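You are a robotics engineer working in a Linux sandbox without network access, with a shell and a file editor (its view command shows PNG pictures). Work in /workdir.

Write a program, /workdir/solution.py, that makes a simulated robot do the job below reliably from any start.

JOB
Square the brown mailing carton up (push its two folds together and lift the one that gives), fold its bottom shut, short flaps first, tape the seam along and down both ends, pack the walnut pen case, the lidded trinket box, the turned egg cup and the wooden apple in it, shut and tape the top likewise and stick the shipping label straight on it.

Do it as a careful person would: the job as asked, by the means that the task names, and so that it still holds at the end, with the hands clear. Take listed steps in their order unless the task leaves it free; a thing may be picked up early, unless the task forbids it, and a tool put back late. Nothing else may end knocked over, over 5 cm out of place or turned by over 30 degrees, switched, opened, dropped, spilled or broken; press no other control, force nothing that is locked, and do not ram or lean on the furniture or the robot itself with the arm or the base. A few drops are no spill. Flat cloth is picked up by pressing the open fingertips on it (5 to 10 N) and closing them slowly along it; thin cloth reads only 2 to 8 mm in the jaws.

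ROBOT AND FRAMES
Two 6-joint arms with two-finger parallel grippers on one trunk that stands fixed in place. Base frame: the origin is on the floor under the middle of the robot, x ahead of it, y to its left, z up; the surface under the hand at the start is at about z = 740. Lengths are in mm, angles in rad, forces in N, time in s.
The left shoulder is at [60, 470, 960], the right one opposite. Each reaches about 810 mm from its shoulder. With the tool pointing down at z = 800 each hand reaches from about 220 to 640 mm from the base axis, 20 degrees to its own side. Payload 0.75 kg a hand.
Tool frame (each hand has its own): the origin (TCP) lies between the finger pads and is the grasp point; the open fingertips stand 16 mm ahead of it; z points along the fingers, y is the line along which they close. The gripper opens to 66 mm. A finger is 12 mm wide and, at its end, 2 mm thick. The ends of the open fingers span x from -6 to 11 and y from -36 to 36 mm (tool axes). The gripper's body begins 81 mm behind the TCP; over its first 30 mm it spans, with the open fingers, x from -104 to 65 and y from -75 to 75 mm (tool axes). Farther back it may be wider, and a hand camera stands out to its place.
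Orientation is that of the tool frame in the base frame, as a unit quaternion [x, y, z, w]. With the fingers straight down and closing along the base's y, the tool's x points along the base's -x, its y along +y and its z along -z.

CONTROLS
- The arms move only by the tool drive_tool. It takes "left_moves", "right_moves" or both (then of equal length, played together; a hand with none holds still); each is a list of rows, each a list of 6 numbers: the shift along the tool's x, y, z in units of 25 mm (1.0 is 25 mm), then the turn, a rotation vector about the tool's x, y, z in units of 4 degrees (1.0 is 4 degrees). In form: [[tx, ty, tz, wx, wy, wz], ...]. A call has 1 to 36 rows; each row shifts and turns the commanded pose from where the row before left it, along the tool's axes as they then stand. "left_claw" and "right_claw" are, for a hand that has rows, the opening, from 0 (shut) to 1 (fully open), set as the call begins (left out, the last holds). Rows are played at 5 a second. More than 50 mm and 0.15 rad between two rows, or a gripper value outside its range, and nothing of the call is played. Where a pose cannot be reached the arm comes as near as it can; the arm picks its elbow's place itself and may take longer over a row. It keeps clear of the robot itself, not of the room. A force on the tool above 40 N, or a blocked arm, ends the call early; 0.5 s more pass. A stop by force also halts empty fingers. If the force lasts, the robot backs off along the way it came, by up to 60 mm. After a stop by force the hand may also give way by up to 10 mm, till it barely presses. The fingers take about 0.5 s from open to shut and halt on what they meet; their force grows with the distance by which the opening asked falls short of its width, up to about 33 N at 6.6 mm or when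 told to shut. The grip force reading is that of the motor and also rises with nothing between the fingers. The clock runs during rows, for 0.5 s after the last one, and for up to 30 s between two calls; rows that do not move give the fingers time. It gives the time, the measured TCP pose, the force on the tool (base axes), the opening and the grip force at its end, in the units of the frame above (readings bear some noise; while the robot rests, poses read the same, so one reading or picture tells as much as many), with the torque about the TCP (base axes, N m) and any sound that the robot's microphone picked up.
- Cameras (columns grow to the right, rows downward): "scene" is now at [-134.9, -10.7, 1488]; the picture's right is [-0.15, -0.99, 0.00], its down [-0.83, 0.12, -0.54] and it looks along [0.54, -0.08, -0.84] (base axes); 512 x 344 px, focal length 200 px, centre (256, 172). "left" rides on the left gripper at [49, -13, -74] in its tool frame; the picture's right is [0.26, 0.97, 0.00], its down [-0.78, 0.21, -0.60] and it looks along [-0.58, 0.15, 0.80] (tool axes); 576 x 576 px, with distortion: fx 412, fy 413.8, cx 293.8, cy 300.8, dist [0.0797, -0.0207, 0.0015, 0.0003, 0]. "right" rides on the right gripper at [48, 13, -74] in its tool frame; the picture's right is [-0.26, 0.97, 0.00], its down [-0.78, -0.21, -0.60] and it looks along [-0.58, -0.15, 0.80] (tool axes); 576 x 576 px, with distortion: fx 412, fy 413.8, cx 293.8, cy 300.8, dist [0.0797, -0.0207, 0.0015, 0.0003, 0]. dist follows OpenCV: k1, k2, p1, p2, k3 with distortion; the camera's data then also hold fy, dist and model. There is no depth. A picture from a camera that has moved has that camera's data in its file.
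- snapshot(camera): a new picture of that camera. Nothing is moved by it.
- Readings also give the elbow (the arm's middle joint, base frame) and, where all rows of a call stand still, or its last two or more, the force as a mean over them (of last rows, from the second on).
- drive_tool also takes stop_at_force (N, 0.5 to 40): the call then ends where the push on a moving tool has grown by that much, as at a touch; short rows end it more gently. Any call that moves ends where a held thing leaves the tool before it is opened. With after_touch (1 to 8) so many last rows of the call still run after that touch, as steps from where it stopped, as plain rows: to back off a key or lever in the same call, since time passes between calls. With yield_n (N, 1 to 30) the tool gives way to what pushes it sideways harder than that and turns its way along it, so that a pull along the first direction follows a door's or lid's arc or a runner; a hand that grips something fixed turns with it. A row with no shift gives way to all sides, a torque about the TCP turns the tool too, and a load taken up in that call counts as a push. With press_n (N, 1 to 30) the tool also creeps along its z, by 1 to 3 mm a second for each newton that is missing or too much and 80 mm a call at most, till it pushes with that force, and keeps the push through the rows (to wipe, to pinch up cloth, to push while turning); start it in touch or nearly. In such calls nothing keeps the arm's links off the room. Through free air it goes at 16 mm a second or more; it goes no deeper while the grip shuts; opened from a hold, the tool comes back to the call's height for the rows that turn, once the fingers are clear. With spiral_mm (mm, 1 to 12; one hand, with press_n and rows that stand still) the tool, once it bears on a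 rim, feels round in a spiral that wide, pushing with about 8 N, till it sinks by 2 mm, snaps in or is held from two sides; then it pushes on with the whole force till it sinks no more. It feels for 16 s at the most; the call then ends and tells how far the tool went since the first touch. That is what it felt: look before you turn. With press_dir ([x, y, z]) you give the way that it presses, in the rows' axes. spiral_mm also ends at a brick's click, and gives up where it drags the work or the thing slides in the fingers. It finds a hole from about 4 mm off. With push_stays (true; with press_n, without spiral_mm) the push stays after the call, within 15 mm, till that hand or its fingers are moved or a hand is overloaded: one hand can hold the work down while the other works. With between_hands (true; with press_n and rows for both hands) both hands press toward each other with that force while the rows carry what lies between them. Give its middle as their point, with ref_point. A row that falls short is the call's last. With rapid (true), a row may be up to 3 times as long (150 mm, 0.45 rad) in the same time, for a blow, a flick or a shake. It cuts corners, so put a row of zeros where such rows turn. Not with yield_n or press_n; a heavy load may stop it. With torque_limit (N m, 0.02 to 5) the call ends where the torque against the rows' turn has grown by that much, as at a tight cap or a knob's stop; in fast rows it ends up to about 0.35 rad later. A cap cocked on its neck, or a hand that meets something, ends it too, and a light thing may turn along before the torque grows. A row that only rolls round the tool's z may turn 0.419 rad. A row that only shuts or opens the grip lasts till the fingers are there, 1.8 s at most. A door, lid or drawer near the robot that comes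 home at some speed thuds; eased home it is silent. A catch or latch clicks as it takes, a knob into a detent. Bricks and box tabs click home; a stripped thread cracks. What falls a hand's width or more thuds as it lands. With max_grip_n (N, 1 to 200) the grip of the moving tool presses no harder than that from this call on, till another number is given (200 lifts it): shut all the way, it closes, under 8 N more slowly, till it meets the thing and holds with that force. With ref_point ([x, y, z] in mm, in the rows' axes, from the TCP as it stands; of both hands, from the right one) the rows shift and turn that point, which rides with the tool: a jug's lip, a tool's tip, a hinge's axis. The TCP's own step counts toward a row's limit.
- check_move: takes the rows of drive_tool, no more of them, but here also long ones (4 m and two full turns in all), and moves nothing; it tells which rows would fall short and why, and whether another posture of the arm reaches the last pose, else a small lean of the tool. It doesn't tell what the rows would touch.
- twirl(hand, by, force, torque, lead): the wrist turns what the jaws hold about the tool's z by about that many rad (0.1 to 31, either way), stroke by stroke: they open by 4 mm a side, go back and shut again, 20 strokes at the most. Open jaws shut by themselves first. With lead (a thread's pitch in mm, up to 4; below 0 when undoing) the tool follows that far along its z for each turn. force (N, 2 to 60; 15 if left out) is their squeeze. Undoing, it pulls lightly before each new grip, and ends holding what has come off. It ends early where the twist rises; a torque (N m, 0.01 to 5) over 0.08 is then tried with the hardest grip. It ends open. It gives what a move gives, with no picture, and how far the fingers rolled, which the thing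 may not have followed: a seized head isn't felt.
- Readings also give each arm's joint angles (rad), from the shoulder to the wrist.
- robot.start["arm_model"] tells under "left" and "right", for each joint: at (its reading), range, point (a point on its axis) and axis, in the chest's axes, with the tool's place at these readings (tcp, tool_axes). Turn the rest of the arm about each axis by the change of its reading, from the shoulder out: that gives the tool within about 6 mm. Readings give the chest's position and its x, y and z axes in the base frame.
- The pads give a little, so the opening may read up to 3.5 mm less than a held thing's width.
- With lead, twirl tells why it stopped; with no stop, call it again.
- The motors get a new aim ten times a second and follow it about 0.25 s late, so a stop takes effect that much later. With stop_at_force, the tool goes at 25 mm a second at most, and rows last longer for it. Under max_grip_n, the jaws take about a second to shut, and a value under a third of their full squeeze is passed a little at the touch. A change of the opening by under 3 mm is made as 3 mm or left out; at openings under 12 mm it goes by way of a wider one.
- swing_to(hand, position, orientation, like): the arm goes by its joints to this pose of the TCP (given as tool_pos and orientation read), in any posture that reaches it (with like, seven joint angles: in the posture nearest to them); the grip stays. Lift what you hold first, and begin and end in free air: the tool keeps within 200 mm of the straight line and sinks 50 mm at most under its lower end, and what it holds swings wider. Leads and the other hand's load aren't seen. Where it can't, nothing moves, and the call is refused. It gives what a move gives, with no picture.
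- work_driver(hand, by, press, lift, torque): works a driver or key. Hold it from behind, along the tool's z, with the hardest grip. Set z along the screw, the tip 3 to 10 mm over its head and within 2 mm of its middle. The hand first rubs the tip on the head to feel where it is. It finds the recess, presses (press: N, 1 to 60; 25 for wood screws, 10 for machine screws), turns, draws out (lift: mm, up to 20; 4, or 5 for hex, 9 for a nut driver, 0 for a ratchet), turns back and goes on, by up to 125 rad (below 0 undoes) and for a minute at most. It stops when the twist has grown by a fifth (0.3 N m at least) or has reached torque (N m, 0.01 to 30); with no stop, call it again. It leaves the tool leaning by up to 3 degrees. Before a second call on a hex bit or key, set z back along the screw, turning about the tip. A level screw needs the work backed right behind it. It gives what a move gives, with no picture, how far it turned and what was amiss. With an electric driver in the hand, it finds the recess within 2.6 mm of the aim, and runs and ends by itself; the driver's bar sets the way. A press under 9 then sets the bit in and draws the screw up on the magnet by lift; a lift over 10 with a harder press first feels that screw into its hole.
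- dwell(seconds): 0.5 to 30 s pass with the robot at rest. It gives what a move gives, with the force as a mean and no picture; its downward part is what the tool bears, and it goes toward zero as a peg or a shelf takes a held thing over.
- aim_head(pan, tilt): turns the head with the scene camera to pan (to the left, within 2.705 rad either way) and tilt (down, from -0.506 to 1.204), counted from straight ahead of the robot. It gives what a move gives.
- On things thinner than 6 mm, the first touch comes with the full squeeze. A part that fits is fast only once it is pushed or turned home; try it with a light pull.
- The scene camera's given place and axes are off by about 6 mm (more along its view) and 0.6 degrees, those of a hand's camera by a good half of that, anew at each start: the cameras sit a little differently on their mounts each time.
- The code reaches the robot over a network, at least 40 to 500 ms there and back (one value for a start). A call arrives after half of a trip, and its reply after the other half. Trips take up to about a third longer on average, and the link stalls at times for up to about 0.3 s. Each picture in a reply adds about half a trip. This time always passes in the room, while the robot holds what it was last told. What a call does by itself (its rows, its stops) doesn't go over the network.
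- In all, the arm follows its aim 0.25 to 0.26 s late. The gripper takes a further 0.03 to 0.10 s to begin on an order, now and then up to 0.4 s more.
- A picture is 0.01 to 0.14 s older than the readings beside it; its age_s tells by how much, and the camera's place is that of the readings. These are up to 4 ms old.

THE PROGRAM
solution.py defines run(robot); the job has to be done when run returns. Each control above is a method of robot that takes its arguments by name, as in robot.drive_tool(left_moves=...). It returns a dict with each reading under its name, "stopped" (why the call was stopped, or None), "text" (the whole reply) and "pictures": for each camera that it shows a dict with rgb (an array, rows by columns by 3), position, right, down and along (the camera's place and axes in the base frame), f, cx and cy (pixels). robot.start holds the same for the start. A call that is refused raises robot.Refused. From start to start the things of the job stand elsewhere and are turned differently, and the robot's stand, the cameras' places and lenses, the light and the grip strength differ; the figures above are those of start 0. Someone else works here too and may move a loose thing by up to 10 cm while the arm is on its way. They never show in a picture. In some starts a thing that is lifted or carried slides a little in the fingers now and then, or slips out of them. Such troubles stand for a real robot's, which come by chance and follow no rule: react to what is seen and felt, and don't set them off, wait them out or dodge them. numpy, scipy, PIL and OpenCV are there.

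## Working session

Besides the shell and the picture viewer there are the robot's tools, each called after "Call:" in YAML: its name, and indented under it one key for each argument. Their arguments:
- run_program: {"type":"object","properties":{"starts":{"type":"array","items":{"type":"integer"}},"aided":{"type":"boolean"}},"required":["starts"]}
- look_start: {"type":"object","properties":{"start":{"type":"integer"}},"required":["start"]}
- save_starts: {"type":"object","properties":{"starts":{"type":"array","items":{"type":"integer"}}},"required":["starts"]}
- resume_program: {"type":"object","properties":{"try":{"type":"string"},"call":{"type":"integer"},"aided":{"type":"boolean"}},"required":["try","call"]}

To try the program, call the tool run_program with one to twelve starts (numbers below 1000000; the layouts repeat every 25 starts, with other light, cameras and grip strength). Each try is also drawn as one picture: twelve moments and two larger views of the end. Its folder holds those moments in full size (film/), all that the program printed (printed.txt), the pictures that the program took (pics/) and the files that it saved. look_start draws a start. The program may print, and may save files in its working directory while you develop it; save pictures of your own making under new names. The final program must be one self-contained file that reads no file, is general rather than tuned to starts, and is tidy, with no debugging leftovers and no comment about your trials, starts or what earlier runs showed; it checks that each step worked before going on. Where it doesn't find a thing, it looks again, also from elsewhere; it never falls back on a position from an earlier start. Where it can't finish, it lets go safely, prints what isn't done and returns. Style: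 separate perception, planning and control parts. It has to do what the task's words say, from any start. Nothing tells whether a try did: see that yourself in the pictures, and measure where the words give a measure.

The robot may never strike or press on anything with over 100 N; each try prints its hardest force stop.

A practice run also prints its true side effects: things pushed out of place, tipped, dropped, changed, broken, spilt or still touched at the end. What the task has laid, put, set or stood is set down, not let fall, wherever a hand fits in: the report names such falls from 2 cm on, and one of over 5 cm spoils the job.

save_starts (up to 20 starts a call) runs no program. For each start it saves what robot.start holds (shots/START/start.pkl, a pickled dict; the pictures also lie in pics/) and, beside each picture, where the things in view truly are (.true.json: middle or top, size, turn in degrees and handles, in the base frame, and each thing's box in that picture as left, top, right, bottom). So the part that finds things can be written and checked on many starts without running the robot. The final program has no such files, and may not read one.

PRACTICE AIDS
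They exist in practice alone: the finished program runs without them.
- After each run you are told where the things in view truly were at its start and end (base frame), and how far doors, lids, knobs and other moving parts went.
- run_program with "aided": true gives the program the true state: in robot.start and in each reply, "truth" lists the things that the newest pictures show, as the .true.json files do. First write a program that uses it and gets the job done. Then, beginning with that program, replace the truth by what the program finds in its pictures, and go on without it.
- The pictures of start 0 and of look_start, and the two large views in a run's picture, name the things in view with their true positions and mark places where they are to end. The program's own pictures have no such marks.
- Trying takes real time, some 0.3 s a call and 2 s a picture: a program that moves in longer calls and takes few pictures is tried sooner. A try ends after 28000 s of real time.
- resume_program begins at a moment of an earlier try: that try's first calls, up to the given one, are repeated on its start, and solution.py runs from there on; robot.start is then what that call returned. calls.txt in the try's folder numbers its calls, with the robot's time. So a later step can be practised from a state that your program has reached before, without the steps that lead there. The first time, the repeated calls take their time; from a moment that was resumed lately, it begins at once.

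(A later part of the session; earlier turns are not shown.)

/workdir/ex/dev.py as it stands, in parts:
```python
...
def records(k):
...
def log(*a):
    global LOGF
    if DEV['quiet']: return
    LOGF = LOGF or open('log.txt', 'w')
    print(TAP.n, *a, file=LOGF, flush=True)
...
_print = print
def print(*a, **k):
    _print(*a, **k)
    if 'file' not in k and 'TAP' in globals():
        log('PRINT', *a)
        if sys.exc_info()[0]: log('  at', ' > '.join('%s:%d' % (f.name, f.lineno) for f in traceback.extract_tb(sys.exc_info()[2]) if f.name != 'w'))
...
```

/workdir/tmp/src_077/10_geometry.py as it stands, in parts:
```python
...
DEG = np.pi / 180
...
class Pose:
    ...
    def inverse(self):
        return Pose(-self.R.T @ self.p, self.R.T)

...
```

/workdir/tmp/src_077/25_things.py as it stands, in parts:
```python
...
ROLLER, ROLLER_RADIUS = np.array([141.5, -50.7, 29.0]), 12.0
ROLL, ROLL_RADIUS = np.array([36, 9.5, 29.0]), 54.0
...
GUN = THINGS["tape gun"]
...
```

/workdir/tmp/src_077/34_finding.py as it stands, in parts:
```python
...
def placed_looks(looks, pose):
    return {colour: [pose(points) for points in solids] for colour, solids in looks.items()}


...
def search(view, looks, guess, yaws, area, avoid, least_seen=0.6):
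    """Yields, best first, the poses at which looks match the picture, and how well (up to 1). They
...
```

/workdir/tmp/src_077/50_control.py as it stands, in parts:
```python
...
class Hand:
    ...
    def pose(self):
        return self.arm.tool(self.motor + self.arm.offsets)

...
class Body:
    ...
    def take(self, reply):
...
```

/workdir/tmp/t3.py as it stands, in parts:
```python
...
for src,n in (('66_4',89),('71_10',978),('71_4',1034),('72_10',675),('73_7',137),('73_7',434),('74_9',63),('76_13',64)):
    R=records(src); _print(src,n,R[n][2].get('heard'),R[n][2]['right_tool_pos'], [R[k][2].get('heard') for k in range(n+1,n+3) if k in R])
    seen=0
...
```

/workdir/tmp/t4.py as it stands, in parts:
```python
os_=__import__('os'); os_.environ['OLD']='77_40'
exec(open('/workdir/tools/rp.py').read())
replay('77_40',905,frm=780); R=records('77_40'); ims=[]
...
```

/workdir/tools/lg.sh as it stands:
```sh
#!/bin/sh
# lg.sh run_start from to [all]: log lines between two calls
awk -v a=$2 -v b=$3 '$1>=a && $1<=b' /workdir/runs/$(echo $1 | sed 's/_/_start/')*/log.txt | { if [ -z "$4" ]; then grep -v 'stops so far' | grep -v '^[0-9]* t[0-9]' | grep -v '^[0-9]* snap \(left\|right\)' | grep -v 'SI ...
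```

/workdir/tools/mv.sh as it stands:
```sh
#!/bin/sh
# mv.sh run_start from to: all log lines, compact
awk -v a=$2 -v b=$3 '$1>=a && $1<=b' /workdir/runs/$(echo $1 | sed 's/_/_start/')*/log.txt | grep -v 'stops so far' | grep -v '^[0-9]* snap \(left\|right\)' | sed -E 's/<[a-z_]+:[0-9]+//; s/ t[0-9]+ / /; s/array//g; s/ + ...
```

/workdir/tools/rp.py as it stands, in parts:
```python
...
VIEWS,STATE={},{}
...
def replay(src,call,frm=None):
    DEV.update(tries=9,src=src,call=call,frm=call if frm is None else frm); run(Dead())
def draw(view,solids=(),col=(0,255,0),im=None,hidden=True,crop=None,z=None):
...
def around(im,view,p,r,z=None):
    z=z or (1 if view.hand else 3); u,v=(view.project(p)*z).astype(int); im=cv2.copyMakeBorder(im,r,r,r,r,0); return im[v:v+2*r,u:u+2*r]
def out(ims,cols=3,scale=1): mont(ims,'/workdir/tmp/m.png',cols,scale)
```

```bash
cd /workdir && W=150 tools/lg.sh 077_40 780 812 | cut -c1-170 | head -30; tools/mv.sh 077_40 800 812 | cut -c1-200; cat src/34_finding.py | sed -n 60,179p
```

```text
787 snap scene btf=90 bw=90 fbf=90 ftf=90 ltf=90 lw=90 rbf=90 rtf=90 rw=90
788 TRACK hold_shut:2736<tape:3057 [382.5 -74.4 792.2] yaw -49.0 lean 90.0 [90. 90. 90. 90.] err [ 2.2 -0.5 0.2] spread 0.9 yaw 0.1 0.2s
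789 snap scene bbf=90 btf=90 bw=90 ftf=90 ltf=90 lw=90 rtf=90 rw=90
789 WAY take the tape gun room 25 cost 0 right
792 SIGHT tape gun right True [ 484.4 -448. ] 12 err [-4.4 -0.5] 0.2 age 0 0.0s
792 WAY take the tape gun room 30 cost 0 right
796 SIGHT tape gun right True [ 484.5 -448.9] 12 err [-4.2 -1.4] -0.1 age 0 0.0s
800 WAY tape the seam room 17 cost 36 right
804 snap scene btf=90 bw=90 ftf=90 ltf=90 lw=90 rtf=90
804 TRACK __init__:2752<tape:3060 [382.6 -73.9 792.2] yaw -49.3 lean 90.0 [90. 90. 90. 90.] err [2.8 0.4 0.2] spread 1.2 yaw -0.3 0.1s
805 snap scene btf=90 bw=90 ftf=90 ltf=90 lw=90 rtf=90
806 HELD (([ 0.7, 0. , -2.4]), ([-0. , -2.4, 0. ])) 0.8s
806 WAY tape the seam room 19 cost 36 right
808 TEXT heard: rip
809 TEXT heard: rip
812 TEXT heard: rip
800 take_gun:2319| r [479 -513 904] lag [0 -0 3] F [0 0 -6] gap 21
800 WAY tape the seam room 17 cost 36 right
801 begin:2083| r [649 -431 1075] lag [-0 0 6] F [6 0 -4] gap 21
803 begin:2083| r [533 -248 962] lag [-0 0 0] F [0 1 -3] gap 21
804 snap scene btf=90 bw=90 ftf=90 ltf=90 lw=90 rtf=90
804 TRACK __init__:2752 [382 -73 792] yaw -49 lean 90 [90 90 90 90] err [2 0 0] spread 1 yaw -0 0s
805 snap scene btf=90 bw=90 ftf=90 ltf=90 lw=90 rtf=90
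806 HELD (([0, 0 , -2]), ([-0 , -2, 0])) 0s
806 WAY tape the seam room 19 cost 36 right
807 up_far_wall:2804| l [331 -20 860] lag [-0 0 1] F [2 -1 16] push [-0 -0 -16] gap 34
808 TEXT heard: rip
808 roll:2793| r [480 -182 800] lag [-13 9 0] F [-2 -3 -1] push [0 0 0] gap 22
809 TEXT heard: rip
809 roll:2793| r [492 -183 821] lag [-29 16 -19] F [7 -6 13] push [-2 1 -0] gap 22
810 roll:2793| r [488 -183 816] lag [-27 18 -11] F [14 -9 9] push [-9 3 -5] gap 22
811 roll:2793| r [490 -185 811] lag [-28 20 -8] F [9 -7 22] push [-9 -3 -7] gap 22
812 TEXT heard: rip
812 roll:2793| r [491 -191 809] lag [-20 14 -15] F [6 -6 22] push [-13 -3 -8] gap 21
            noise = max(pixels / 4, 1.5 if view.hand else 0.5)
            outlines += [(Outline(view, solids, mask).snap(image[colour], pixels), colour, noise)
                         for colour, solids in looks.items()]

        def misses(x):    # the last number is how much the head's blur shrinks an outline
            looks = model(x[:-1])
            return np.concatenate([(o.misses(looks[colour]) - x[-1] * (o.view.hand is None)) / noise
                                   for o, colour, noise in outlines])

        x, error = robust_fit(misses, x, [*spread, 1.0], 1.0, start, rounds=3)
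    expected = sum(outline.expected for outline, _, _ in outlines)
    return x[:-1], error[:-1], np.sum(np.abs(misses(x)) < 2) / max(expected, 8)


def near(pose, distance):
    return pose.p[:2] + [[-distance], [distance]]


def find_on_table(view, looks, symmetry, guess=None, others=(), facing=0.0):
    """The pose of something that stands on the table, or None. It is sought near guess, if
    that is given, else all over the table, turned by at most a right angle from facing."""

    def fitted(pose):
        x, error, found = fit_outlines([view], lambda x: placed_looks(looks, on_table(*x)), [*pose.p[:2], pose.yaw],
                                       [15, 15, 0.15 if symmetry else 1e-6], 8, others)
        return (on_table(*x), found) if found > 0.3 and max(error[:2]) < 5 else (pose, 0.0)

    step, avoid, finds = 6 * DEG * bool(symmetry), view.covered(others), [(0.0, None)]
    if guess is None:
        guess, area, steps, least_seen = on_table(450, -150, facing), WORK_AREA, np.arange(-15, 15), 0.8
    else:
        unmoved, found = fitted(guess)
        if found > 0.6:
            return unmoved
        area, steps, least_seen = near(guess, 130), np.arange(-8, 9), 0.4
    for rough, match in itertools.islice(search(view, looks, guess, np.unique(steps * step), area, avoid, least_seen), 6):
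        if match > 0.2:
            pose, match = next(search(view, looks, rough, np.unique(np.arange(-2, 3) * step / 2), near(rough, 20),
                                      avoid, least_seen), (rough, 0))
            pose, found = fitted(pose)
            finds.append((match + found / 2, pose))
    merit, pose = max(finds, key=lambda find: find[0])
    return pose if merit > (1.05 if area is WORK_AREA else 0.8) else None


def is_gone(view, looks):
    """Whether the view shows little of a thing's first colour where its looks should be."""
    colour, solids = next(iter(looks.items()))
    inside = cv2.erode(view.covered(solids), np.ones((9, 9))) > view.hidden
    return inside.sum() > 300 and np.mean(view.likeness(colour)[inside] > 0) < 0.3


def fit_held(views, looks, tool, held, others=()):
    """The pose on the tool of a thing that may have slid or turned between the fingers, or None."""

    def changed(x):
        return held.turned(x[2] * Y, FINGERTIP * Z).shifted([x[0], 0, x[1]])

    fits = [fit_outlines(views, lambda x: placed_looks(looks, tool @ changed(x)), [0, slid, turned * DEG],
                         [6, 12, 0.25], 6, others) for slid in (0, 12) for turned in range(-72, 33, 8)]
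    x, error, found = max(fits, key=lambda fit: fit[2])
    return changed(x) if found > 0.42 and max(error[:2]) < 3 else None


def fit_carton(views, carton, others=(), loose=(), slack=16.0):
    """The carton as the views show it, near the given one, or None. Of its flaps, the loose
    ones may stand at other angles, and so may its walls as long as neither end is shut."""

    def changed(x):
        flaps = carton.flaps.copy()
        flaps[0, list(loose)] = x[4:]
        return Carton(Pose([*x[:2], carton.pose.p[2]], rz(x[2]) @ carton.pose.R), x[3], flaps).resting()

    start = np.r_[carton.pose.p[:2], 0, carton.lean, carton.flaps[0, list(loose)]]
    shears = carton.lean > 2 * FLAT_LEAN and carton.flaps[:, 0].max() < 80 * DEG
    spread = [slack, slack, 0.15, 0.008 * slack if shears else 1e-6] + [0.3] * len(loose)

    def fit(start):
        return fit_outlines(views, lambda x: {"card": list(changed(x).boxes())}, start, spread, slack, others)

    best = fit(start)
    for k in range(4, len(start)):
        other = max((fit(np.r_[best[0][:k], angle * DEG, best[0][k + 1:]]) for angle in range(88, -89, -22)),
                    key=lambda each: each[2])
        best = other if other[2] > best[2] + 0.025 else best
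    x, error, found = best
    return changed(x) if found > 0.55 and max(error[:2]) < 4 else None


def find_carton(view, shapes, others=()):
    """The carton, shaped and resting like one of the given ones but up to a hand's length from it."""
    best, top = None, 0.4
    for carton in shapes:
        pose, match = next(search(view, {"card": list(carton.placed(Pose()).boxes())}, carton.pose,
                                  np.arange(-8, 9) * 5 * DEG, near(carton.pose, 150), view.covered(others)), (None, 0))
        if match > top:
            best, top = carton.placed(pose), match
    return best


def find_table(view):
    """The corners (x, y) of the blue table top."""
    low, cell = np.array([100.0, -1000.0]), 8.0
    layer, seen = view.from_above(view.likeness("table"), TABLE, low, [900, 700], cell)
    blue = cv2.morphologyEx(((layer > 0) & seen).astype(np.uint8), cv2.MORPH_OPEN, np.ones((3, 3)))
    count, labels, stats, _ = cv2.connectedComponentsWithStats(blue)
    large = [k for k in range(1, count) if stats[k, cv2.CC_STAT_AREA] > 0.15 * stats[1:, cv2.CC_STAT_AREA].max()]
    if not large:
        raise Failed("the table isn't to be seen")
    return cv2.boxPoints(cv2.minAreaRect((low + cell * np.argwhere(np.isin(labels, large))).astype(np.float32)))


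def taped_share(view, carton, points):
    """The share of those points on the carton's seam that the view shows to be more orange or
    more shiny than the card on both sides. Points that it doesn't show are taken on trust."""
    pixels = view.project(carton.pose(np.array(points)[:, None] + np.outer([-9, 9, -46, 46], Y)))
    seen = np.all(view.holds(pixels) & (view.sample(view.hidden, pixels) == 0), axis=1)
    warmth, brightness = (view.sample(image, pixels) for image in (view.warmth, view.brightness))
    shine = np.maximum(brightness[:, :2] / brightness[:, 2:].mean(axis=1, keepdims=True) - 1, 0)
    return np.mean(((warmth[:, :2] + 0.3 * shine).min(axis=1) > warmth[:, 2:].mean(axis=1) + 0.025) | ~seen)
```

```bash
cd /workdir && cat tools/rp.py; cat ex/dev.py | head -150
```

```text
"""offline replay: exec this, then replay(run, call[, frm]) -> JOB, VIEWS{n: view}, STATE{n: (things, carton)}. old=True uses the run's own code"""
import glob,os,sys,copy
os.makedirs('/workdir/tmp/rp',exist_ok=True); os.chdir('/workdir/tmp/rp'); sys.path.append('/workdir/tools'); from mont import mont
SRC=os.environ.get('OLD')
exec(compile(open(glob.glob('/workdir/runs/%03d_*/solution.py'%int(SRC.split('_')[0]))[0]).read().split('\nDEV.update')[0] if SRC else ''.join(open(f).read() for f in sorted(glob.glob('/workdir/src/*.py'))+['/workdir/ex/dev.py']),'/workdir/solution.py','exec'))
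VIEWS,STATE={},{}
def _v(r,t,e,*a): VIEWS[TAP.n]=r; STATE[TAP.n]=(dict(JOB.cell.things),copy.deepcopy(JOB.cell.carton),dict(TAP.T)) if 'JOB' in globals() else None
wrap_(Eyes,'view',_v)
class Dead:
    class Refused(Exception): pass
    def __getattr__(s,k): raise Ended
def replay(src,call,frm=None):
    DEV.update(tries=9,src=src,call=call,frm=call if frm is None else frm); run(Dead())
def draw(view,solids=(),col=(0,255,0),im=None,hidden=True,crop=None,z=None):
    z=z or (1 if view.hand else 3)
    if im is None:
        im=(255*(view.rgb[...,::-1]/255.)**.7).astype(np.uint8).copy()
        if hidden: im[view.hidden>0,2]=np.minimum(im[view.hidden>0,2].astype(int)+40,255)
        im=cv2.resize(im,None,fx=z,fy=z,interpolation=cv2.INTER_CUBIC)
    for s in solids:
        if np.min((s-view.pose.p)@view.pose.R[:,2])>20: cv2.polylines(im,[cv2.convexHull((((view.project(thickened(s))+.5)*z-.5)*8).astype(np.int32))],True,col,1,cv2.LINE_AA,3)
    return im
def around(im,view,p,r,z=None):
    z=z or (1 if view.hand else 3); u,v=(view.project(p)*z).astype(int); im=cv2.copyMakeBorder(im,r,r,r,r,0); return im[v:v+2*r,u:u+2*r]
def out(ims,cols=3,scale=1): mont(ims,'/workdir/tmp/m.png',cols,scale)


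# ---------------------------------------------------------------- development harness
import pickle, os, sys, json, time, glob, traceback
np.set_printoptions(precision=1, suppress=True, linewidth=220)
DEV = dict(src=None, call=0, stop=None, last=None, quiet=False)
class _P(pickle.Pickler):
    def persistent_id(s, o):
        if isinstance(o, Tap): return 'TAP'
        return o.__name__ if isinstance(o, type) and globals().get(o.__name__) is o else None
class _U(pickle.Unpickler):
    def persistent_load(s, n): return globals()[n]
def dump(o, path):
    with open(path, 'wb') as f: _P(f).dump(o)
def undump(path): return _U(open(path, 'rb')).load()
def rundir(k):
    a, _, b = str(k).partition('_'); return glob.glob('/workdir/runs/%03d_start%s' % (int(a), b or '*'))[0]
def chain(k):
    """[(folder, first own call, last call used)] from the oldest on"""
    out, upto = [], 10 ** 9
    while k is not None:
        d = rundir(k); m = json.load(open(d + '/parent.json')); out.insert(0, (d, m['call'], upto)); k, upto = m['src'], min(upto, m['call'])
    return out
def records(k):
    R = {}
    for d, a, b in chain(k):
        with open(d + '/rec.pkl', 'rb') as f:
            while True:
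                try: r = pickle.load(f)
                except Exception: break
                if r[0] <= b: R[r[0]] = r[1:]
    return R
def packed(rep):
    rep = dict(rep)
    if rep.get('pictures'): rep['pictures'] = {k: dict(p, rgb=cv2.imencode('.png', np.asarray(p['rgb']), [cv2.IMWRITE_PNG_COMPRESSION, 1])[1]) for k, p in rep['pictures'].items()}
    return rep
def unpacked(rep):
    rep = dict(rep)
    if rep.get('pictures'): rep['pictures'] = {k: dict(p, rgb=cv2.imdecode(p['rgb'], 1)) for k, p in rep['pictures'].items()}
    return rep
class Ended(BaseException): pass
LOGF = None
def log(*a):
    global LOGF
    if DEV['quiet']: return
    LOGF = LOGF or open('log.txt', 'w')
    print(TAP.n, *a, file=LOGF, flush=True)
class Tap:
    def __init__(s, robot, rec):
        s.r, s.rec, s.n, s.T, s.t, s.W = robot, rec, 0, {}, 0, Pose(); s.Refused = robot.Refused
        s.start = unpacked(rec[0][2]) if rec else robot.start; s.f = open('rec.pkl', 'wb'); s.note(s.start); s.warned = 0
        if not rec: pickle.dump((0, 'start', {}, packed(s.start)), s.f)
    def note(s, rep):
        s.t = rep.get('time', s.t)
        for t in rep.get('truth') or []: s.T[t['name'].replace('brown mailing carton', 'c').strip()] = dict(t, n=s.n)
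    def __getattr__(s, k):
        if k.startswith('__'): raise AttributeError(k)
        def f(**a):
            if s.n < DEV['call']:
                s.n += 1; name, args, rep = s.rec[s.n]
                same = name == k and set(args) == set(a) and all(np.shape(a[x]) == np.shape(args[x]) and (isinstance(a[x], str) or np.allclose(a[x], args[x], atol=.02)) for x in a)
                if not same:
                    print('REPLAY DIVERGES at', s.n, name, k); raise Ended
                if isinstance(rep, str): raise s.Refused(rep)
                rep = unpacked(rep)
            else:
                if DEV['stop'] and s.n >= DEV['stop']: raise Ended
                try: rep = getattr(s.r, k)(**a)
                except s.Refused as e:
                    s.n += DEV.get('refused_counts', 1); log('REFUSED', k, e); pickle.dump((s.n, k, a, str(e)), s.f); raise
                s.n += 1; pickle.dump((s.n, k, a, packed(rep)), s.f); s.f.flush()
            s.note(rep)
            if rep.get('stopped'): log('STOP', rep['stopped'])
            elif k != 'snapshot':
                for l in rep.get('text', '').split('\n'):
                    if l and 'joints allow' not in l and 'stops so far' not in l and not l.startswith(('time', 'left_', 'right_', 'chest', 'head pan')): log('TEXT', l[:160])
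            else: log('snap', a['camera'], angles())
            return rep
        return f
def angles():
    return ' '.join('%s=%.0f' % (''.join(w[0] for w in k.split()[1:]), t['now']) for k, t in sorted(TAP.T.items()) if 'now' in t and k[:2] == 'c ' and t['n'] == TAP.n)
def where():
    f, out = sys._getframe(2), []
    while f and len(out) < 2:
        if f.f_code.co_name not in ('follow', 'move', 'press', 'w', 'travel', 'go', 'alone', '<listcomp>', '<dictcomp>', '<genexpr>', '<lambda>'): out.append('%s:%d' % (f.f_code.co_name, f.f_lineno))
        f = f.f_back
    return '<'.join(out)
def wrap_(cls, name, after):
    old = getattr(cls, name) if cls else globals()[name]
    def w(*a, **k):
        t = time.process_time()
        try: r = old(*a, **k)
        except Failed as e:
            after(e, time.process_time() - t, *a, **k); raise
        after(r, time.process_time() - t, *a, **k); return r
    setattr(cls, name, w) if cls else globals().__setitem__(name, w)
def _follow(r, t, b, paths, *a, **k):
    log('t%.0f' % TAP.t, where(), *['| %s %s lag %s F %s push %s gap %.1f' % (h.name[0], h.pose(h.point), h.lag, np.round(h.force).astype(int), h.push, h.gap) for h in paths])
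TRUE = {'tape gun': 'red tape gun', 'label': 'shipping label', 'trinket box': 'lidded trinket box', 'apple': 'wooden apple', 'pen case': 'walnut pen case', 'egg cup': 'turned egg cup'}
def _sight(r, t, c, name, view, *a, **k):
    T = TAP.T.get(TRUE[name]); P = c.things.get(name); e = ''
    if T and P and r is True:
        Q = TAP.W @ Pose(T['centre'], rz((T['yaw'] + 90 * (name == 'label')) * DEG)); s = THINGS[name].symmetry
        e = 'err %s %.1f age %d' % ((P.p - Q.p)[:2], wrap(P.yaw - Q.yaw, s) / DEG if s else 0, TAP.n - T['n'])
    log('SIGHT', name, view.hand, r, P and P.p[:2], P and round(P.yaw / DEG), e, '%.1fs' % t)
def carton_error(c):
    mine = np.array([b.pose.p for b in c.blocks()[::3]]); e = []
    for k in ('c', 'c right wall', 'c back wall', 'c left wall'):
        T = TAP.T.get(k)
        if T and T['n'] >= TAP.n - 3:
            d = mine - TAP.W(T['centre']); e.append(d[np.linalg.norm(d, axis=1).argmin()])
    T = TAP.T.get('c')
    return 'err %s spread %.1f yaw %.1f' % (np.mean(e, 0), np.abs(e - np.mean(e, 0)).max(), wrap(c.pose.yaw - TAP.W.yaw - T['yaw'] * DEG, np.pi) / DEG) if e and T else ''
def _track(r, t, c, *h, **k):
    if isinstance(r, Failed): return log('TRACK FAILED', where())
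    log('TRACK', where(), r.pose.p, 'yaw %.1f lean %.1f' % (r.pose.yaw / DEG, r.lean / DEG), np.round(r.flaps[0] / DEG), carton_error(r), '%.1fs' % t)
def _cal(r, t, c):
    if isinstance(r, Failed): return
    T = TAP.T.get('c')
    if T: TAP.W = c.carton.place @ on_table(*T['centre'][:2], T['yaw'] * DEG).inverse()
    log('CAL', c.carton.place.p, c.carton.pose.yaw / DEG, 'W', TAP.W([400, -150, 740]) - [400, -150, 740], TAP.W.yaw / DEG, c.eyes.head_error.p, c.table.tolist(), '%.1fs' % t)
    for h in c.body.hands.values(): log('CAL', h.name, h.arm.errors[:6] / DEG, h.arm.errors[6:9])
wrap_(Body, 'follow', _follow); wrap_(Cell, 'sight', _sight); wrap_(Cell, 'track', _track); wrap_(Cell, 'calibrate', _cal)
wrap_(None, 'calibrate', lambda r, t, *a: log('CALMISS', np.round(r[1], 1).tolist()))
wrap_(None, 'plan_workplace', lambda r, t, *a: log('WORKPLACE', r if isinstance(r, Failed) else ([(p.p[:2], round(p.yaw / DEG)) for p in r[0]], r[2]), '%.1fs' % t))
wrap_(Planner, 'way', lambda r, t, p, what, *a, **k: where().count('ways:') or not what or log('WAY', what, r if isinstance(r, Failed) else 'room %.0f cost %.0f %s' % (r.room, r.cost, r.arm.name)))
wrap_(Planner, 'moving', lambda r, t, *a, **k: log('MOVING', r and [(w.arm.name, round(w.room), w.detail.p[:2], round(np.arccos(-w[1].R[2, 2]) / DEG)) for w in r], '%.1fs' % t))
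wrap_(None, 'is_gone', lambda r, t, *a: log('GONE', r))
wrap_(None, 'smooth_label', lambda r, t, c: log('LABEL', r, c.label and (c.carton.pose.inverse() @ c.label).p, c.label and (c.label.yaw - c.carton.pose.yaw) / DEG))
wrap_(None, 'fit_held', lambda r, t, v, l, tool, held, *a: log('HELD', r and (r.p - held.p, turn_vector(r.R @ held.R.T) / DEG), '%.1fs' % t))
_print = print
def print(*a, **k):
    _print(*a, **k)
    if 'file' not in k and 'TAP' in globals():
        log('PRINT', *a)
        if sys.exc_info()[0]: log('  at', ' > '.join('%s:%d' % (f.name, f.lineno) for f in traceback.extract_tb(sys.exc_info()[2]) if f.name != 'w'))
def run(robot):
    global TAP, JOB
    rec = records(DEV['src']) if DEV['src'] else None
    json.dump(dict(src=DEV['src'], call=DEV['call']), open('parent.json', 'w'))
    TAP = Tap(robot, rec); first = 0
    cks = sorted((int(f.split('_')[-1][:-4]), f) for d, a, b in (chain(DEV['src']) if rec else []) for f in glob.glob(d + '/ck_*.pkl') if a <= int(f.split('_')[-1][:-4]) <= min(b, DEV.get('frm', DEV['call'])))
    if cks:
        TAP.n = cks[-1][0]; what, JOB, TAP.T, TAP.W, TAP.t = undump(cks[-1][1]); first = [w for w, _ in JOB.steps()].index(what)
        new = Job(TAP)
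        for get in (lambda j: j, lambda j: j.cell, lambda j: j.cell.body, lambda j: j.cell.left, lambda j: j.cell.right, lambda j: j.cell.eyes):
            for k, v in vars(get(new)).items(): vars(get(JOB)).setdefault(k, v)
    else: JOB = Job(TAP)
    steps = JOB.steps()
    try:
```

```bash
cd /workdir && cat > tmp/a1.py <<'E'
import os; os.environ['OLD']='77_40'
exec(open('/workdir/tools/rp.py').read())
replay('77_40',807,807)
c=JOB.cell; h=c.right; G=h.pose@h.held[1]
R=records('77_40')
for n in (803,804,805,806):
    print(n,R[n][0],[ (t['name'],t.get('centre'),t.get('yaw'),t.get('tilt'),t.get('size'),t.get('handles')) for t in R[n][2].get('truth') or [] if 'gun' in t['name'] or 'label' in t['name']])
print('mine',G([0,0,29]),TAP.W.inverse()(G([0,0,29])),G.R, 'W',TAP.W.p)
print({k:(v.p,v.yaw/DEG) for k,v in c.things.items()})
ims=[]
for n in (805,806):
    v=VIEWS[n]; im=draw(v,[s for ss in placed_looks(GUN.looks,G).values() for s in ss]); ims.append(around(im,v,G([30,0,29]),230))
out(ims,2,1)
E
python3 tmp/a1.py 2>&1 | tail -20
```

```text
ended at call 807
803 drive_tool [('shipping label', [584.0, 159.0, 815.0], -98.0, 0, [60.0, 100.0, 0.0], None), ('red tape gun', [537.0, -254.0, 915.0], 127.0, 92, [307.0, 125.0, 58.0], [[547.0, -269.0, 1008.0]]), ('label feeder', [616.0, 154.0, 777.0], -98.0, 0, [120.0, 118.0, 75.0], None)]
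804 snapshot [('shipping label', [584.0, 159.0, 815.0], -98.0, 0, [60.0, 100.0, 0.0], None), ('red tape gun', [537.0, -254.0, 915.0], 127.0, 92, [307.0, 125.0, 58.0], [[547.0, -269.0, 1008.0]]), ('label feeder', [616.0, 154.0, 777.0], -98.0, 0, [120.0, 118.0, 75.0], None)]
805 snapshot [('shipping label', [584.0, 159.0, 815.0], -98.0, 0, [60.0, 100.0, 0.0], None), ('red tape gun', [537.0, -254.0, 915.0], 127.0, 91, [307.0, 125.0, 58.0], [[547.0, -269.0, 1008.0]]), ('label feeder', [616.0, 154.0, 777.0], -98.0, 0, [120.0, 118.0, 75.0], None)]
806 snapshot [('shipping label', [584.0, 159.0, 815.0], -98.0, 0, [60.0, 100.0, 0.0], None), ('red tape gun', [537.0, -254.0, 915.0], 127.0, 91, [307.0, 125.0, 58.0], [[547.0, -269.0, 1008.0]]), ('label feeder', [616.0, 154.0, 777.0], -98.0, 0, [120.0, 118.0, 75.0], None)]
mine [ 531.6 -250.7  912.9] [ 532.  -255.8  912.9] [[-0.2  0.6 -0.8]
 [ 0.3 -0.7 -0.6]
 [-0.9 -0.3 -0. ]] W [-4.4 -3.4  0. ]
{'label': (array([579.5, 161.4, 740. ]), np.float64(-6.960373632101001))}
```

View /workdir/tmp/m.png

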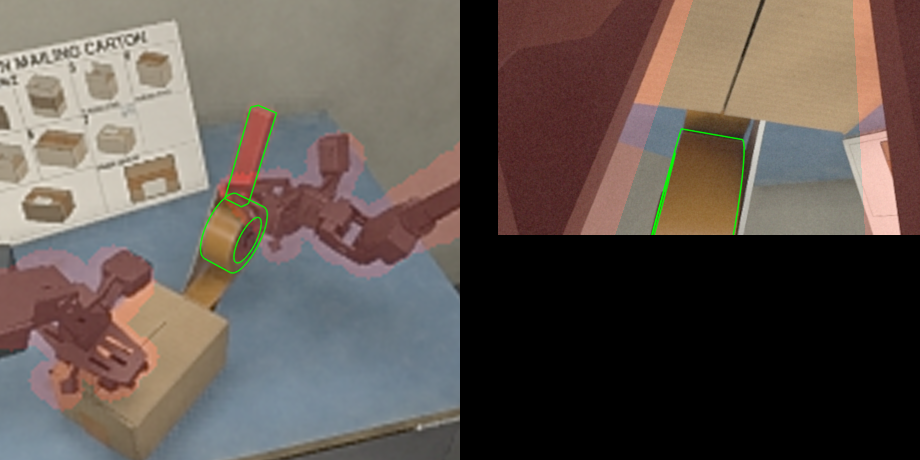

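```bash
cd /workdir && cat > tmp/a2.py <<'E'
import os,sys; src=sys.argv[1]; os.environ['OLD']=src
exec(open('/workdir/tools/rp.py').read())
a,b=int(sys.argv[2]),int(sys.argv[3])
replay(src,a,a)
c=JOB.cell; h=c.right; held=h.held[1]
R=records(src); C=c.carton.pose.inverse()
for n in range(a-3,b):
    rep=R[n][2]
    if isinstance(rep,str) or 'right_tool_pos' not in rep: continue
    c.body.take(rep); G=h.pose@held
    T=[t for t in rep.get('truth') or [] if 'gun' in t['name']]
    if T:
        t=T[0]; ce=TAP.W(t['centre']); ha=TAP.W(t['handles'][0])
        _print(n,R[n][0][:5],'true centre in gun frame',G.inverse()(ce),'handle',G.inverse()(ha),t['tilt'],'| rise %.0f'%(np.arctan2(*( (C.R@-G.R[:,0])*[-1,1,1])[[2,0]])/DEG),'roller',C(G(ROLLER)),'roll low %.0f'%(G(ROLL)[2]-54-740),rep.get('heard'), 'F',h.force)
E
python3 tmp/a2.py 77_40 807 826 2>&1 | tail -30
```

```text
ended at call 807
807 drive true centre in gun frame [-1.4  1.3 24. ] handle [-94.7 -14.2  22.8] 91 | rise 110 roller [135.2   3.3   5.2] roll low 82 None F [ 0.5 -0.4 -2.1]
808 drive true centre in gun frame [52.6  5.4 26.9] handle [-40.3 -15.9  22.1] 89 | rise 131 roller [146.4   3.4   7.8] roll low 46 rip F [-1.6 -2.6 -0.7]
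809 drive true centre in gun frame [49.9  7.4 31.7] handle [-41.5 -15.4  22.3] 91 | rise 146 roller [154.7  11.7  29.7] roll low 36 rip F [ 7.4 -6.3 13.3]
810 drive true centre in gun frame [50.4  6.4 29.4] handle [-41.7 -16.   21.8] 90 | rise 144 roller [152.1   8.5  24.7] roll low 37 None F [13.9 -8.7  8.8]
811 drive true centre in gun frame [51.3  3.  30.2] handle [-41.4 -16.7  22.1] 90 | rise 142 roller [154.6   8.7  19.7] roll low 35 None F [ 9.  -6.9 21.6]
812 drive true centre in gun frame [51.1  0.  30.1] handle [-42.1 -15.7  22.2] 90 | rise 143 roller [160.1   6.1  17. ] roll low 31 rip F [ 5.6 -6.2 21.6]
813 drive true centre in gun frame [51.9 -1.2 28.4] handle [-41.7 -15.7  21.9] 90 | rise 142 roller [160.9   4.5  15. ] roll low 30 None F [ 6.8 -7.2 14.5]
814 drive true centre in gun frame [51.8 -1.2 25.9] handle [-41.8 -15.6  22.4] 90 | rise 141 roller [159.8  -0.7  13.9] roll low 31 rip F [11.7 -4.5 10.1]
815 drive true centre in gun frame [52.2  0.5 23.6] handle [-42.4 -15.7  22. ] 90 | rise 140 roller [158.   -5.5  14.1] roll low 33 None F [ 8.6 -5.8  4.4]
816 drive true centre in gun frame [51.1  4.5 21.7] handle [-42.  -15.5  21.9] 89 | rise 135 roller [148.8  -9.5  10. ] roll low 40 rip F [ 7.5 -5.  -4.2]
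817 drive true centre in gun frame [49.7 12.  21.6] handle [-41.9 -15.3  22.2] 89 | rise 136 roller [138.3  -7.1  22. ] roll low 49 None F [ 6.3 -3.  -8.3]
818 drive true centre in gun frame [49.9 13.  22.1] handle [-40.9 -15.6  22.5] 90 | rise 130 roller [130.6   0.2  69.3] roll low 110 None F [ 4.4 -0.2 -6.4]
819 drive true centre in gun frame [53.1  6.2 20.9] handle [-39.5 -15.4  22.4] 90 | rise 112 roller [142.8  -3.4  71.9] roll low 146 None F [ 4.5  0.5 -7.4]
820 drive true centre in gun frame [53.9  4.2 21.4] handle [-39.1 -15.4  23.1] 91 | rise 104 roller [123.   -1.3  81.7] roll low 168 None F [ 4.6  1.5 -5.9]
821 drive true centre in gun frame [53.4  3.7 21.9] handle [-39.4 -14.9  23.2] 91 | rise 95 roller [114.5  -0.6  77.3] roll low 176 None F [ 4.7  0.3 -6.7]
822 drive true centre in gun frame [53.3  3.8 21.5] handle [-39.4 -14.8  23.7] 91 | rise 91 roller [111.   -1.   72.7] roll low 175 None F [ 6.1  0.3 -6.1]
823 drive true centre in gun frame [53.6  3.6 21.7] handle [-39.8 -15.6  24.4] 90 | rise 89 roller [108.8  -5.3  56.9] roll low 162 None F [ 2.8 -2.2 -1.6]
824 drive true centre in gun frame [53.8  4.3 22.3] handle [-39.  -15.   23.9] 90 | rise 88 roller [107.5  -6.2  54.3] roll low 160 None F [ 2.4 -1.6 -3.2]
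825 drive true centre in gun frame [53.2  3.3 21.1] handle [-39.3 -15.4  22.5] 91 | rise 111 roller [142.5  -0.7  75.8] roll low 151 None F [-3.8 -0.7 -3.1]
```

```bash
cd /workdir; W=190 tools/lg.sh 077_47 0 2000 'PRINT\|WORKPLACE\|  at \|STOP' | cut -c1-190; tools/mv.sh 077_47 1005 1036 | cut -c1-190 | tail -28
```

```text
46 WORKPLACE ([(([ 390., -170.]), -89)], ['tape gun', 'trinket box', 'apple', 'pen case', 'egg cup']) 65.9s
176 WORKPLACE ([(([ 374.5, -157.2]), -80), (([ 390., -200.]), -80)], ['pen case', 'apple']) 19.9s
214 PRINT Trouble with the step 'make room': there is no way to put the pen case aside.
214 at attempt:3079 > make_room:3029 > clear:2409
214 PRINT failed at call 214
224 WORKPLACE ([(([ 374.5, -157.2]), -80), (([ 390., -200.]), -80)], ['pen case']) 19.5s
238 STOP stopped in row 3 (right hand): the held thing left the tool; the commanded pose is now the measured one
238 PRINT Trouble with the step 'make room': a move was stopped (stopped in row 3 (right hand): the held thing left the tool; the commanded pose is now the measured one).
238 at attempt:3079 > make_room:3029 > clear:2407 > <genexpr>:2407 > put_aside:2389 > <genexpr>:2389 > move_item:2283 > move:1947 > follow:1911
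238 PRINT failed at call 238
249 WORKPLACE ([(([ 390., -185.]), -89)], ['pen case']) 15.5s
272 PRINT Trouble with the step 'make room': there is no way to put the pen case aside.
272 at attempt:3079 > make_room:3029 > clear:2409
272 PRINT failed at call 272
282 WORKPLACE ([(([ 390., -170.]), -89)], []) 19.6s
302 WORKPLACE ([(([ 384.6, -170. ]), -80), (([ 390., -200.]), -80)], ['pen case']) 19.4s
354 WORKPLACE ([], []) 1.9s
473 PRINT Trouble with the step 'fold the bottom shut': the fingers missed the long flap.
473 at attempt:3079 > <lambda>:3000 > fold_flaps:2658
473 PRINT failed at call 473
827 STOP stopped in row 3 (right hand): the held thing left the tool; the commanded pose is now the measured one
827 PRINT Trouble with the step 'pack the pen case': a move was stopped (stopped in row 3 (right hand): the held thing left the tool; the commanded pose is now the measured one).
827 at attempt:3079 > <lambda>:3005 > pack:2450 > fetch:2427 > move_item:2283 > move:1947 > follow:1911
827 PRINT failed at call 827
1033 PRINT Trouble with the step 'fold the top shut': the fingers missed the long flap.
1033 at attempt:3079 > <lambda>:3007 > fold_flaps:2658
1033 PRINT failed at call 1033
1033 PRINT ended at call 1033
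1011 trace:1977| l [319 -42 868] lag [-2 -1 -0] F [-2 2 5] push [1 0 -5] gap 0| r [385 -107 885] lag [2 -2 -1] F [4 0 2] push [-1 3 -6] gap 65
1012 trace:1977| l [319 -43 863] lag [-2 -0 -0] F [-1 -1 6] push [0 0 -6] gap 0| r [381 -104 873] lag [3 -3 1] F [3 2 3] push [-1 3 -7] gap 65
1013 trace:1977| l [320 -43 858] lag [-2 -0 0] F [0 -1 6] push [-0 0 -6] gap 0| r [378 -104 864] lag [4 -1 3] F [-1 -1 3] push [-0 2 -5] gap 65
1014 trace:1977| l [319 -42 853] lag [-2 -1 1] F [1 -2 5] push [-0 0 -6] gap 0| r [378 -101 856] lag [3 -1 2] F [-1 -1 4] push [1 2 -3] gap 65
1015 trace:1977| l [319 -42 850] lag [-1 -2 2] F [2 -1 4] push [-1 0 -5] gap 0| r [379 -100 854] lag [0 -1 -0] F [-2 -1 4] push [2 2 -2] gap 65
1016 trace:1977| l [318 -42 850] lag [-1 -2 2] F [2 0 5] push [-1 -0 -4] gap 0| r [379 -100 852] lag [1 -1 2] F [-2 -2 1] push [2 2 -2] gap 65
1017 trace:1977| r [380 -99 855] lag [-3 0 -0] F [-3 -5 2] push [2 1 -1] gap 65
1018 trace:1977| r [378 -97 855] lag [-4 2 -0] F [-1 -4 2] push [1 1 -1] gap 65
1019 trace:1977| r [376 -94 853] lag [-2 -0 -2] F [1 -1 3] push [-0 1 -1] gap 65
1020 trace:1977| r [372 -93 847] lag [1 -1 -0] F [2 1 4] push [-1 0 -3] gap 65
1021 trace:1977| r [372 -93 843] lag [1 -1 -1] F [2 1 4] push [-1 0 -3] gap 65
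1022 trace:1977| r [372 -93 841] lag [1 -1 0] F [1 2 5] push [-0 0 -3] gap 65
1023 fold_flaps:2650| l [272 6 926] lag [-0 -0 0] F [2 -4 -2] gap 0
1024 snap scene btf=-15 bw=90 fbf=90 ftf=-15 lbf=90 ltf=101 lw=90 rtf=97 rw=90
1024 TRACK fold_flaps:2653 [381 -81 792] yaw -47 lean 90 [-12 98 -9 98] err [-3 0 0] spread 0 yaw 0 0s
1024 WAY pinch the long flap room 6 cost 2 left
1025 begin:2083| l [257 6 907] lag [0 -1 -1] F [0 -2 0] gap 23
1027 begin:2083| l [349 74 912] lag [1 0 -0] F [-2 2 2] gap 23
1028 arrive:2002| l [381 44 904] lag [-2 -3 -1] F [-4 9 5] gap 24
1029 settle:1996| l [382 43 905] lag [-3 -2 -1] F [-5 8 5] gap 24
1030 settle:1996| l [373 35 902] lag [5 4 1] F [-1 3 1] gap 23
1031 settle:1996| l [376 38 901] lag [2 2 2] F [-1 -2 2] gap 23
1032 settle:1996| l [378 40 902] lag [1 0 1] F [2 -3 -2] gap 23
1033 claw:2008| l [378 40 904] lag [0 0 -0] F [1 -2 -3] gap 0
1033 PRINT Trouble with the step 'fold the top shut': the fingers missed the long flap.
1033 at attempt:3079 > <lambda>:3007 > fold_flaps:2658
1033 PRINT failed at call 1033
1033 PRINT ended at call 1033
```

```bash
cd /workdir && tools/mv.sh 077_47 462 474 | cut -c1-170; for r in runs/07[67]_*; do b=$(basename $r); grep -A3 'TRACK fold_flaps' $r/log.txt | grep -B2 'WAY pinch' | grep TRACK | sed "s/^/$b /" | cut -c1-150 ; done | awk '{print $1,$2,$12,$13,$14,$15,$16,$17,$18,$19,$20}' | head -0; python3 - <<'E'
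import glob,re
for d in sorted(glob.glob('/workdir/runs/07[67]_*')):
    L=open(d+'/log.txt').read().split('\n')
    for i,l in enumerate(L):
        if 'WAY pinch the long' in l and 'TRACK' in L[i-1]:
            sn=[x for x in L[i-5:i] if ' snap scene' in x]
            a=dict(re.findall(r'(\w+)=(-?\d+)',sn[-1])) if sn else {}
            m=re.search(r'\[([-\d. ]+)\] err (\[.*?\])',L[i-1])
            arr=[x for x in L[i:i+8] if 'arrive' in x]
            print(d[-11:],l.split()[0],{k:v for k,v in a.items() if k in('btf','ftf','bbf','fbf')},m and m.groups(),arr and re.search(r'lag.*F \[.*?\]',arr[0]).group(0))
E
```

```text
462 trace:1977| r [352 -89 913] lag [0 1 2] F [1 -1 4] push [-1 0 -1] gap 65
463 trace:1977| r [352 -89 912] lag [0 1 -1] F [0 -2 8] push [-1 0 0] gap 65
464 trace:1977| r [352 -89 912] lag [0 1 -0] F [0 -3 8] push [-0 1 -0] gap 65
465 fold_flaps:2650| l [252 15 993] lag [-1 -1 3] F [1 -4 -1] gap 0
466 snap scene bbf=1 btf=1 bw=91 fbf=1 ftf=1 lbf=82 lw=89 rbf=103 rw=89
466 TRACK fold_flaps:2653 [356 -72 861] yaw -48 lean 86 [2 98 7 98] err [-0 -1 0] spread 1 yaw -0 0s
466 WAY pinch the long flap room 33 cost 0 left
467 begin:2083| l [316 68 964] lag [-0 1 1] F [-1 2 1] gap 23
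468 arrive:2002| l [352 42 963] lag [-6 -6 2] F [-6 12 3] gap 24
469 settle:1996| l [353 41 963] lag [-7 -5 1] F [-4 11 3] gap 24
470 settle:1996| l [351 40 963] lag [-5 -3 2] F [-2 11 -4] gap 24
471 settle:1996| l [350 39 963] lag [-4 -2 1] F [-1 9 -5] gap 25
472 settle:1996| l [348 38 964] lag [-2 -1 0] F [0 8 -5] gap 25
473 claw:2008| l [327 22 969] lag [18 14 -4] F [1 0 -2] gap 0
473 PRINT Trouble with the step 'fold the bottom shut': the fingers missed the long flap.
473 at attempt:3079 > <lambda>:3000 > fold_flaps:2658
473 PRINT failed at call 473
474 release:2347| r [353 -88 910] lag [-0 0 1] F [0 -1 6] gap 65
/076_start0 312 {'bbf': '-2', 'btf': '1', 'fbf': '-2', 'ftf': '3'} (' 0. 98. -1. 98.', '[1.5 3.7 0.8]') lag [ 0.8 -1.1  5.8] F [-2  3  1]
/076_start0 747 {'btf': '-15', 'fbf': '90', 'ftf': '-15'} ('-15.  98. -17.  98.', '[2.4 3.6 0.2]') lag [ 0.1 -0.5  2.3] F [-2  2  0]
/076_start1 339 {'bbf': '1', 'btf': '0', 'fbf': '1', 'ftf': '1'} (' 1. 98.  4. 98.', '[-2.1  0.4  0.8]') lag [-0.1  1.4  1.9] F [-2  2  2]
/076_start1 829 {'btf': '-16', 'fbf': '90', 'ftf': '-16'} ('-13.  98. -13.  98.', '[-1.5  0.2  0.2]') lag [-0.3  0.6  0.7] F [-1  2  1]
076_start11 290 {'bbf': '-1', 'btf': '1', 'fbf': '-1', 'ftf': '2'} (' 2. 98.  1. 98.', '[2.  1.4 0.8]') lag [-1.7 -1.6  1.9] F [-2  3  0]
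076_start11 754 {'btf': '-15', 'fbf': '90', 'ftf': '-15'} ('-13.  98. -16.  98.', '[1.8 1.2 0.2]') lag [-0.5 -1.1  0.7] F [-2  2  1]
076_start13 323 {'bbf': '0', 'btf': '0', 'fbf': '0', 'ftf': '2'} (' 2. 98.  2. 98.', '[-2.5  0.2  0.8]') lag [0.4 0.1 3.9] F [-2  2  1]
076_start13 755 {'bbf': '90', 'btf': '-15', 'fbf': '90', 'ftf': '-13'} ('-13.  98. -13.  98.', '[-1.9  1.7  0.2]') lag [ 0.  -0.8  0.9] F [-2  2  2]
/076_start2 333 {'bbf': '-0', 'btf': '0', 'fbf': '-0', 'ftf': '1'} (' 0. 98.  2. 98.', '[-0.7  0.1  0.8]') lag [1.1 0.6 4. ] F [-2  2  2]
/076_start2 821 {'bbf': '90', 'btf': '-17', 'fbf': '90', 'ftf': '-15'} ('-15.  98. -14.  98.', '[-0.6  0.5  0.2]') lag [-0.7 -1.   0.8] F [-2  3  1]
/076_start8 318 {'bbf': '0', 'btf': '1', 'fbf': '0', 'ftf': '1'} (' 3. 98.  1. 98.', '[-4.   0.3  0.8]') lag [ 0.8 -3.2  4.2] F [-2  3  1]
/076_start8 787 {'btf': '-16', 'fbf': '90', 'ftf': '-14'} ('-11.  98. -15.  98.', '[-2.4  0.9  0.2]') lag [ 0.6 -1.5  0.8] F [-1  2  1]
077_start28 352 {'bbf': '0', 'btf': '1', 'fbf': '0', 'ftf': '1'} (' 0. 98.  1. 98.', '[-1.6  0.6  0.8]') lag [1.  0.3 4.7] F [0 2 1]
077_start28 1072 {'bbf': '90', 'btf': '-14', 'ftf': '-16'} ('-13.  98. -12.  98.', '[-1.3  1.1  0.2]') lag [0.8 0.1 1. ] F [-2  2  1]
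077_start32 318 {'bbf': '0', 'btf': '2', 'fbf': '0', 'ftf': '0'} (' 2. 98.  2. 98.', '[-1.7 -2.5  0.8]') lag [ 1.4 -1.5  2.4] F [-2  2  1]
077_start32 761 {'btf': '-16', 'fbf': '90', 'ftf': '-16'} ('-14.  98. -14.  98.', '[-1.8 -0.5  0.2]') lag [-1.3  1.7 -0. ] F [-2  2  1]
077_start35 235 {'bbf': '-0', 'btf': '0', 'fbf': '-1', 'ftf': '1'} (' 2. 98.  2. 98.', '[-5.4  0.   0.8]') lag [ 0.8 -1.   3.5] F [-1  1  1]
077_start35 694 {'btf': '-15', 'fbf': '90', 'ftf': '-15'} ('-15.  98. -15.  98.', '[-3.7  1.7  0.2]') lag [-0.3  0.7 -1. ] F [-1  3  1]
077_start37 370 {'bbf': '-2', 'btf': '0', 'fbf': '-2', 'ftf': '2'} ('-0. 98.  4. 98.', '[-0.1  1.4 -1.2]') lag [-1.  -1.5  0.9] F [-1  2  1]
077_start37 835 {'bbf': '90', 'btf': '-16', 'fbf': '90', 'ftf': '-16'} ('-14.  98. -12.  98.', '[-4.8  3.9  0.2]') lag [-1.5  0.9 -1.1] F [-1  2  1]
077_start39 303 {'bbf': '-0', 'btf': '2', 'fbf': '-0', 'ftf': '1'} (' 1. 98.  2. 98.', '[-2.7  2.2 -0.7]') lag [-1.  -0.8 -0.9] F [-2  2  1]
077_start39 775 {'btf': '-14', 'fbf': '90', 'ftf': '-14'} ('-11.  98. -14.  98.', '[-6.9  6.   0.2]') lag [-0.6  0.8 -2.3] F [-1  2  1]
077_start40 271 {'bbf': '-2', 'btf': '0', 'fbf': '-2', 'ftf': '3'} ('-3. 98. -1. 98.', '[0.3 0.8 0.8]') lag [ 0.1 -0.1 -0.9] F [-2  2  0]
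077_start40 703 {'btf': '-15', 'fbf': '90', 'ftf': '-17'} ('-18.  98. -18.  98.', '[-1.9  0.   0.2]') lag [-0.5 -2.7  0.6] F [-1  2  2]
077_start41 259 {'bbf': '-2', 'btf': '0', 'fbf': '-2', 'ftf': '2'} (' 2. 98.  0. 98.', '[-0.4  0.4  0.8]') lag [-0.2 -1.1 -2. ] F [0 2 0]
077_start41 738 {'btf': '-14', 'fbf': '90', 'ftf': '-16'} ('-12.  98. -17.  98.', '[-1.9  0.3  0.2]') lag [-0.6 -1.   3.2] F [-2  2  1]
077_start43 279 {'bbf': '0', 'btf': '1', 'fbf': '-0', 'ftf': '1'} (' 2. 98.  2. 98.', '[-1.8 -0.4  0.8]') lag [ 0.9 -0.7  3.7] F [-2  2  0]
077_start43 726 {'btf': '-15', 'fbf': '90', 'ftf': '-15'} ('-14.  98. -13.  98.', '[-2.8  0.6  0.2]') lag [-0.   0.4  2.1] F [-2  2  1]
077_start44 362 {'bbf': '1', 'btf': '1', 'fbf': '1', 'ftf': '0'} ('-1. 98.  2. 98.', '[-1.7  0.   0.8]') lag [-1.4 -0.8 -0.3] F [-2  2  2]
077_start44 880 {'btf': '-16', 'fbf': '90', 'ftf': '-15'} ('-14.  98. -12.  98.', '[-1.5  1.4  0.2]') lag [ 1.4 -1.2  2.3] F [-2  3  1]
077_start47 466 {'bbf': '1', 'btf': '1', 'fbf': '1', 'ftf': '1'} (' 2. 98.  7. 98.', '[-0.1 -1.1  0.8]') lag [-6.8 -6.3  2. ] F [-6 12  3]
077_start47 551 {'bbf': '-1', 'btf': '1', 'fbf': '-0', 'ftf': '2'} ('-2. 98.  4. 98.', '[-2.7  1.2  0.8]') lag [ 0.5 -0.1  0.4] F [-2  2  1]
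077_start47 1024 {'btf': '-15', 'fbf': '90', 'ftf': '-15'} ('-12.  98.  -9.  98.', '[-3.5  0.5  0.2]') lag [-2.7 -3.9 -1. ] F [-4  9  5]
```

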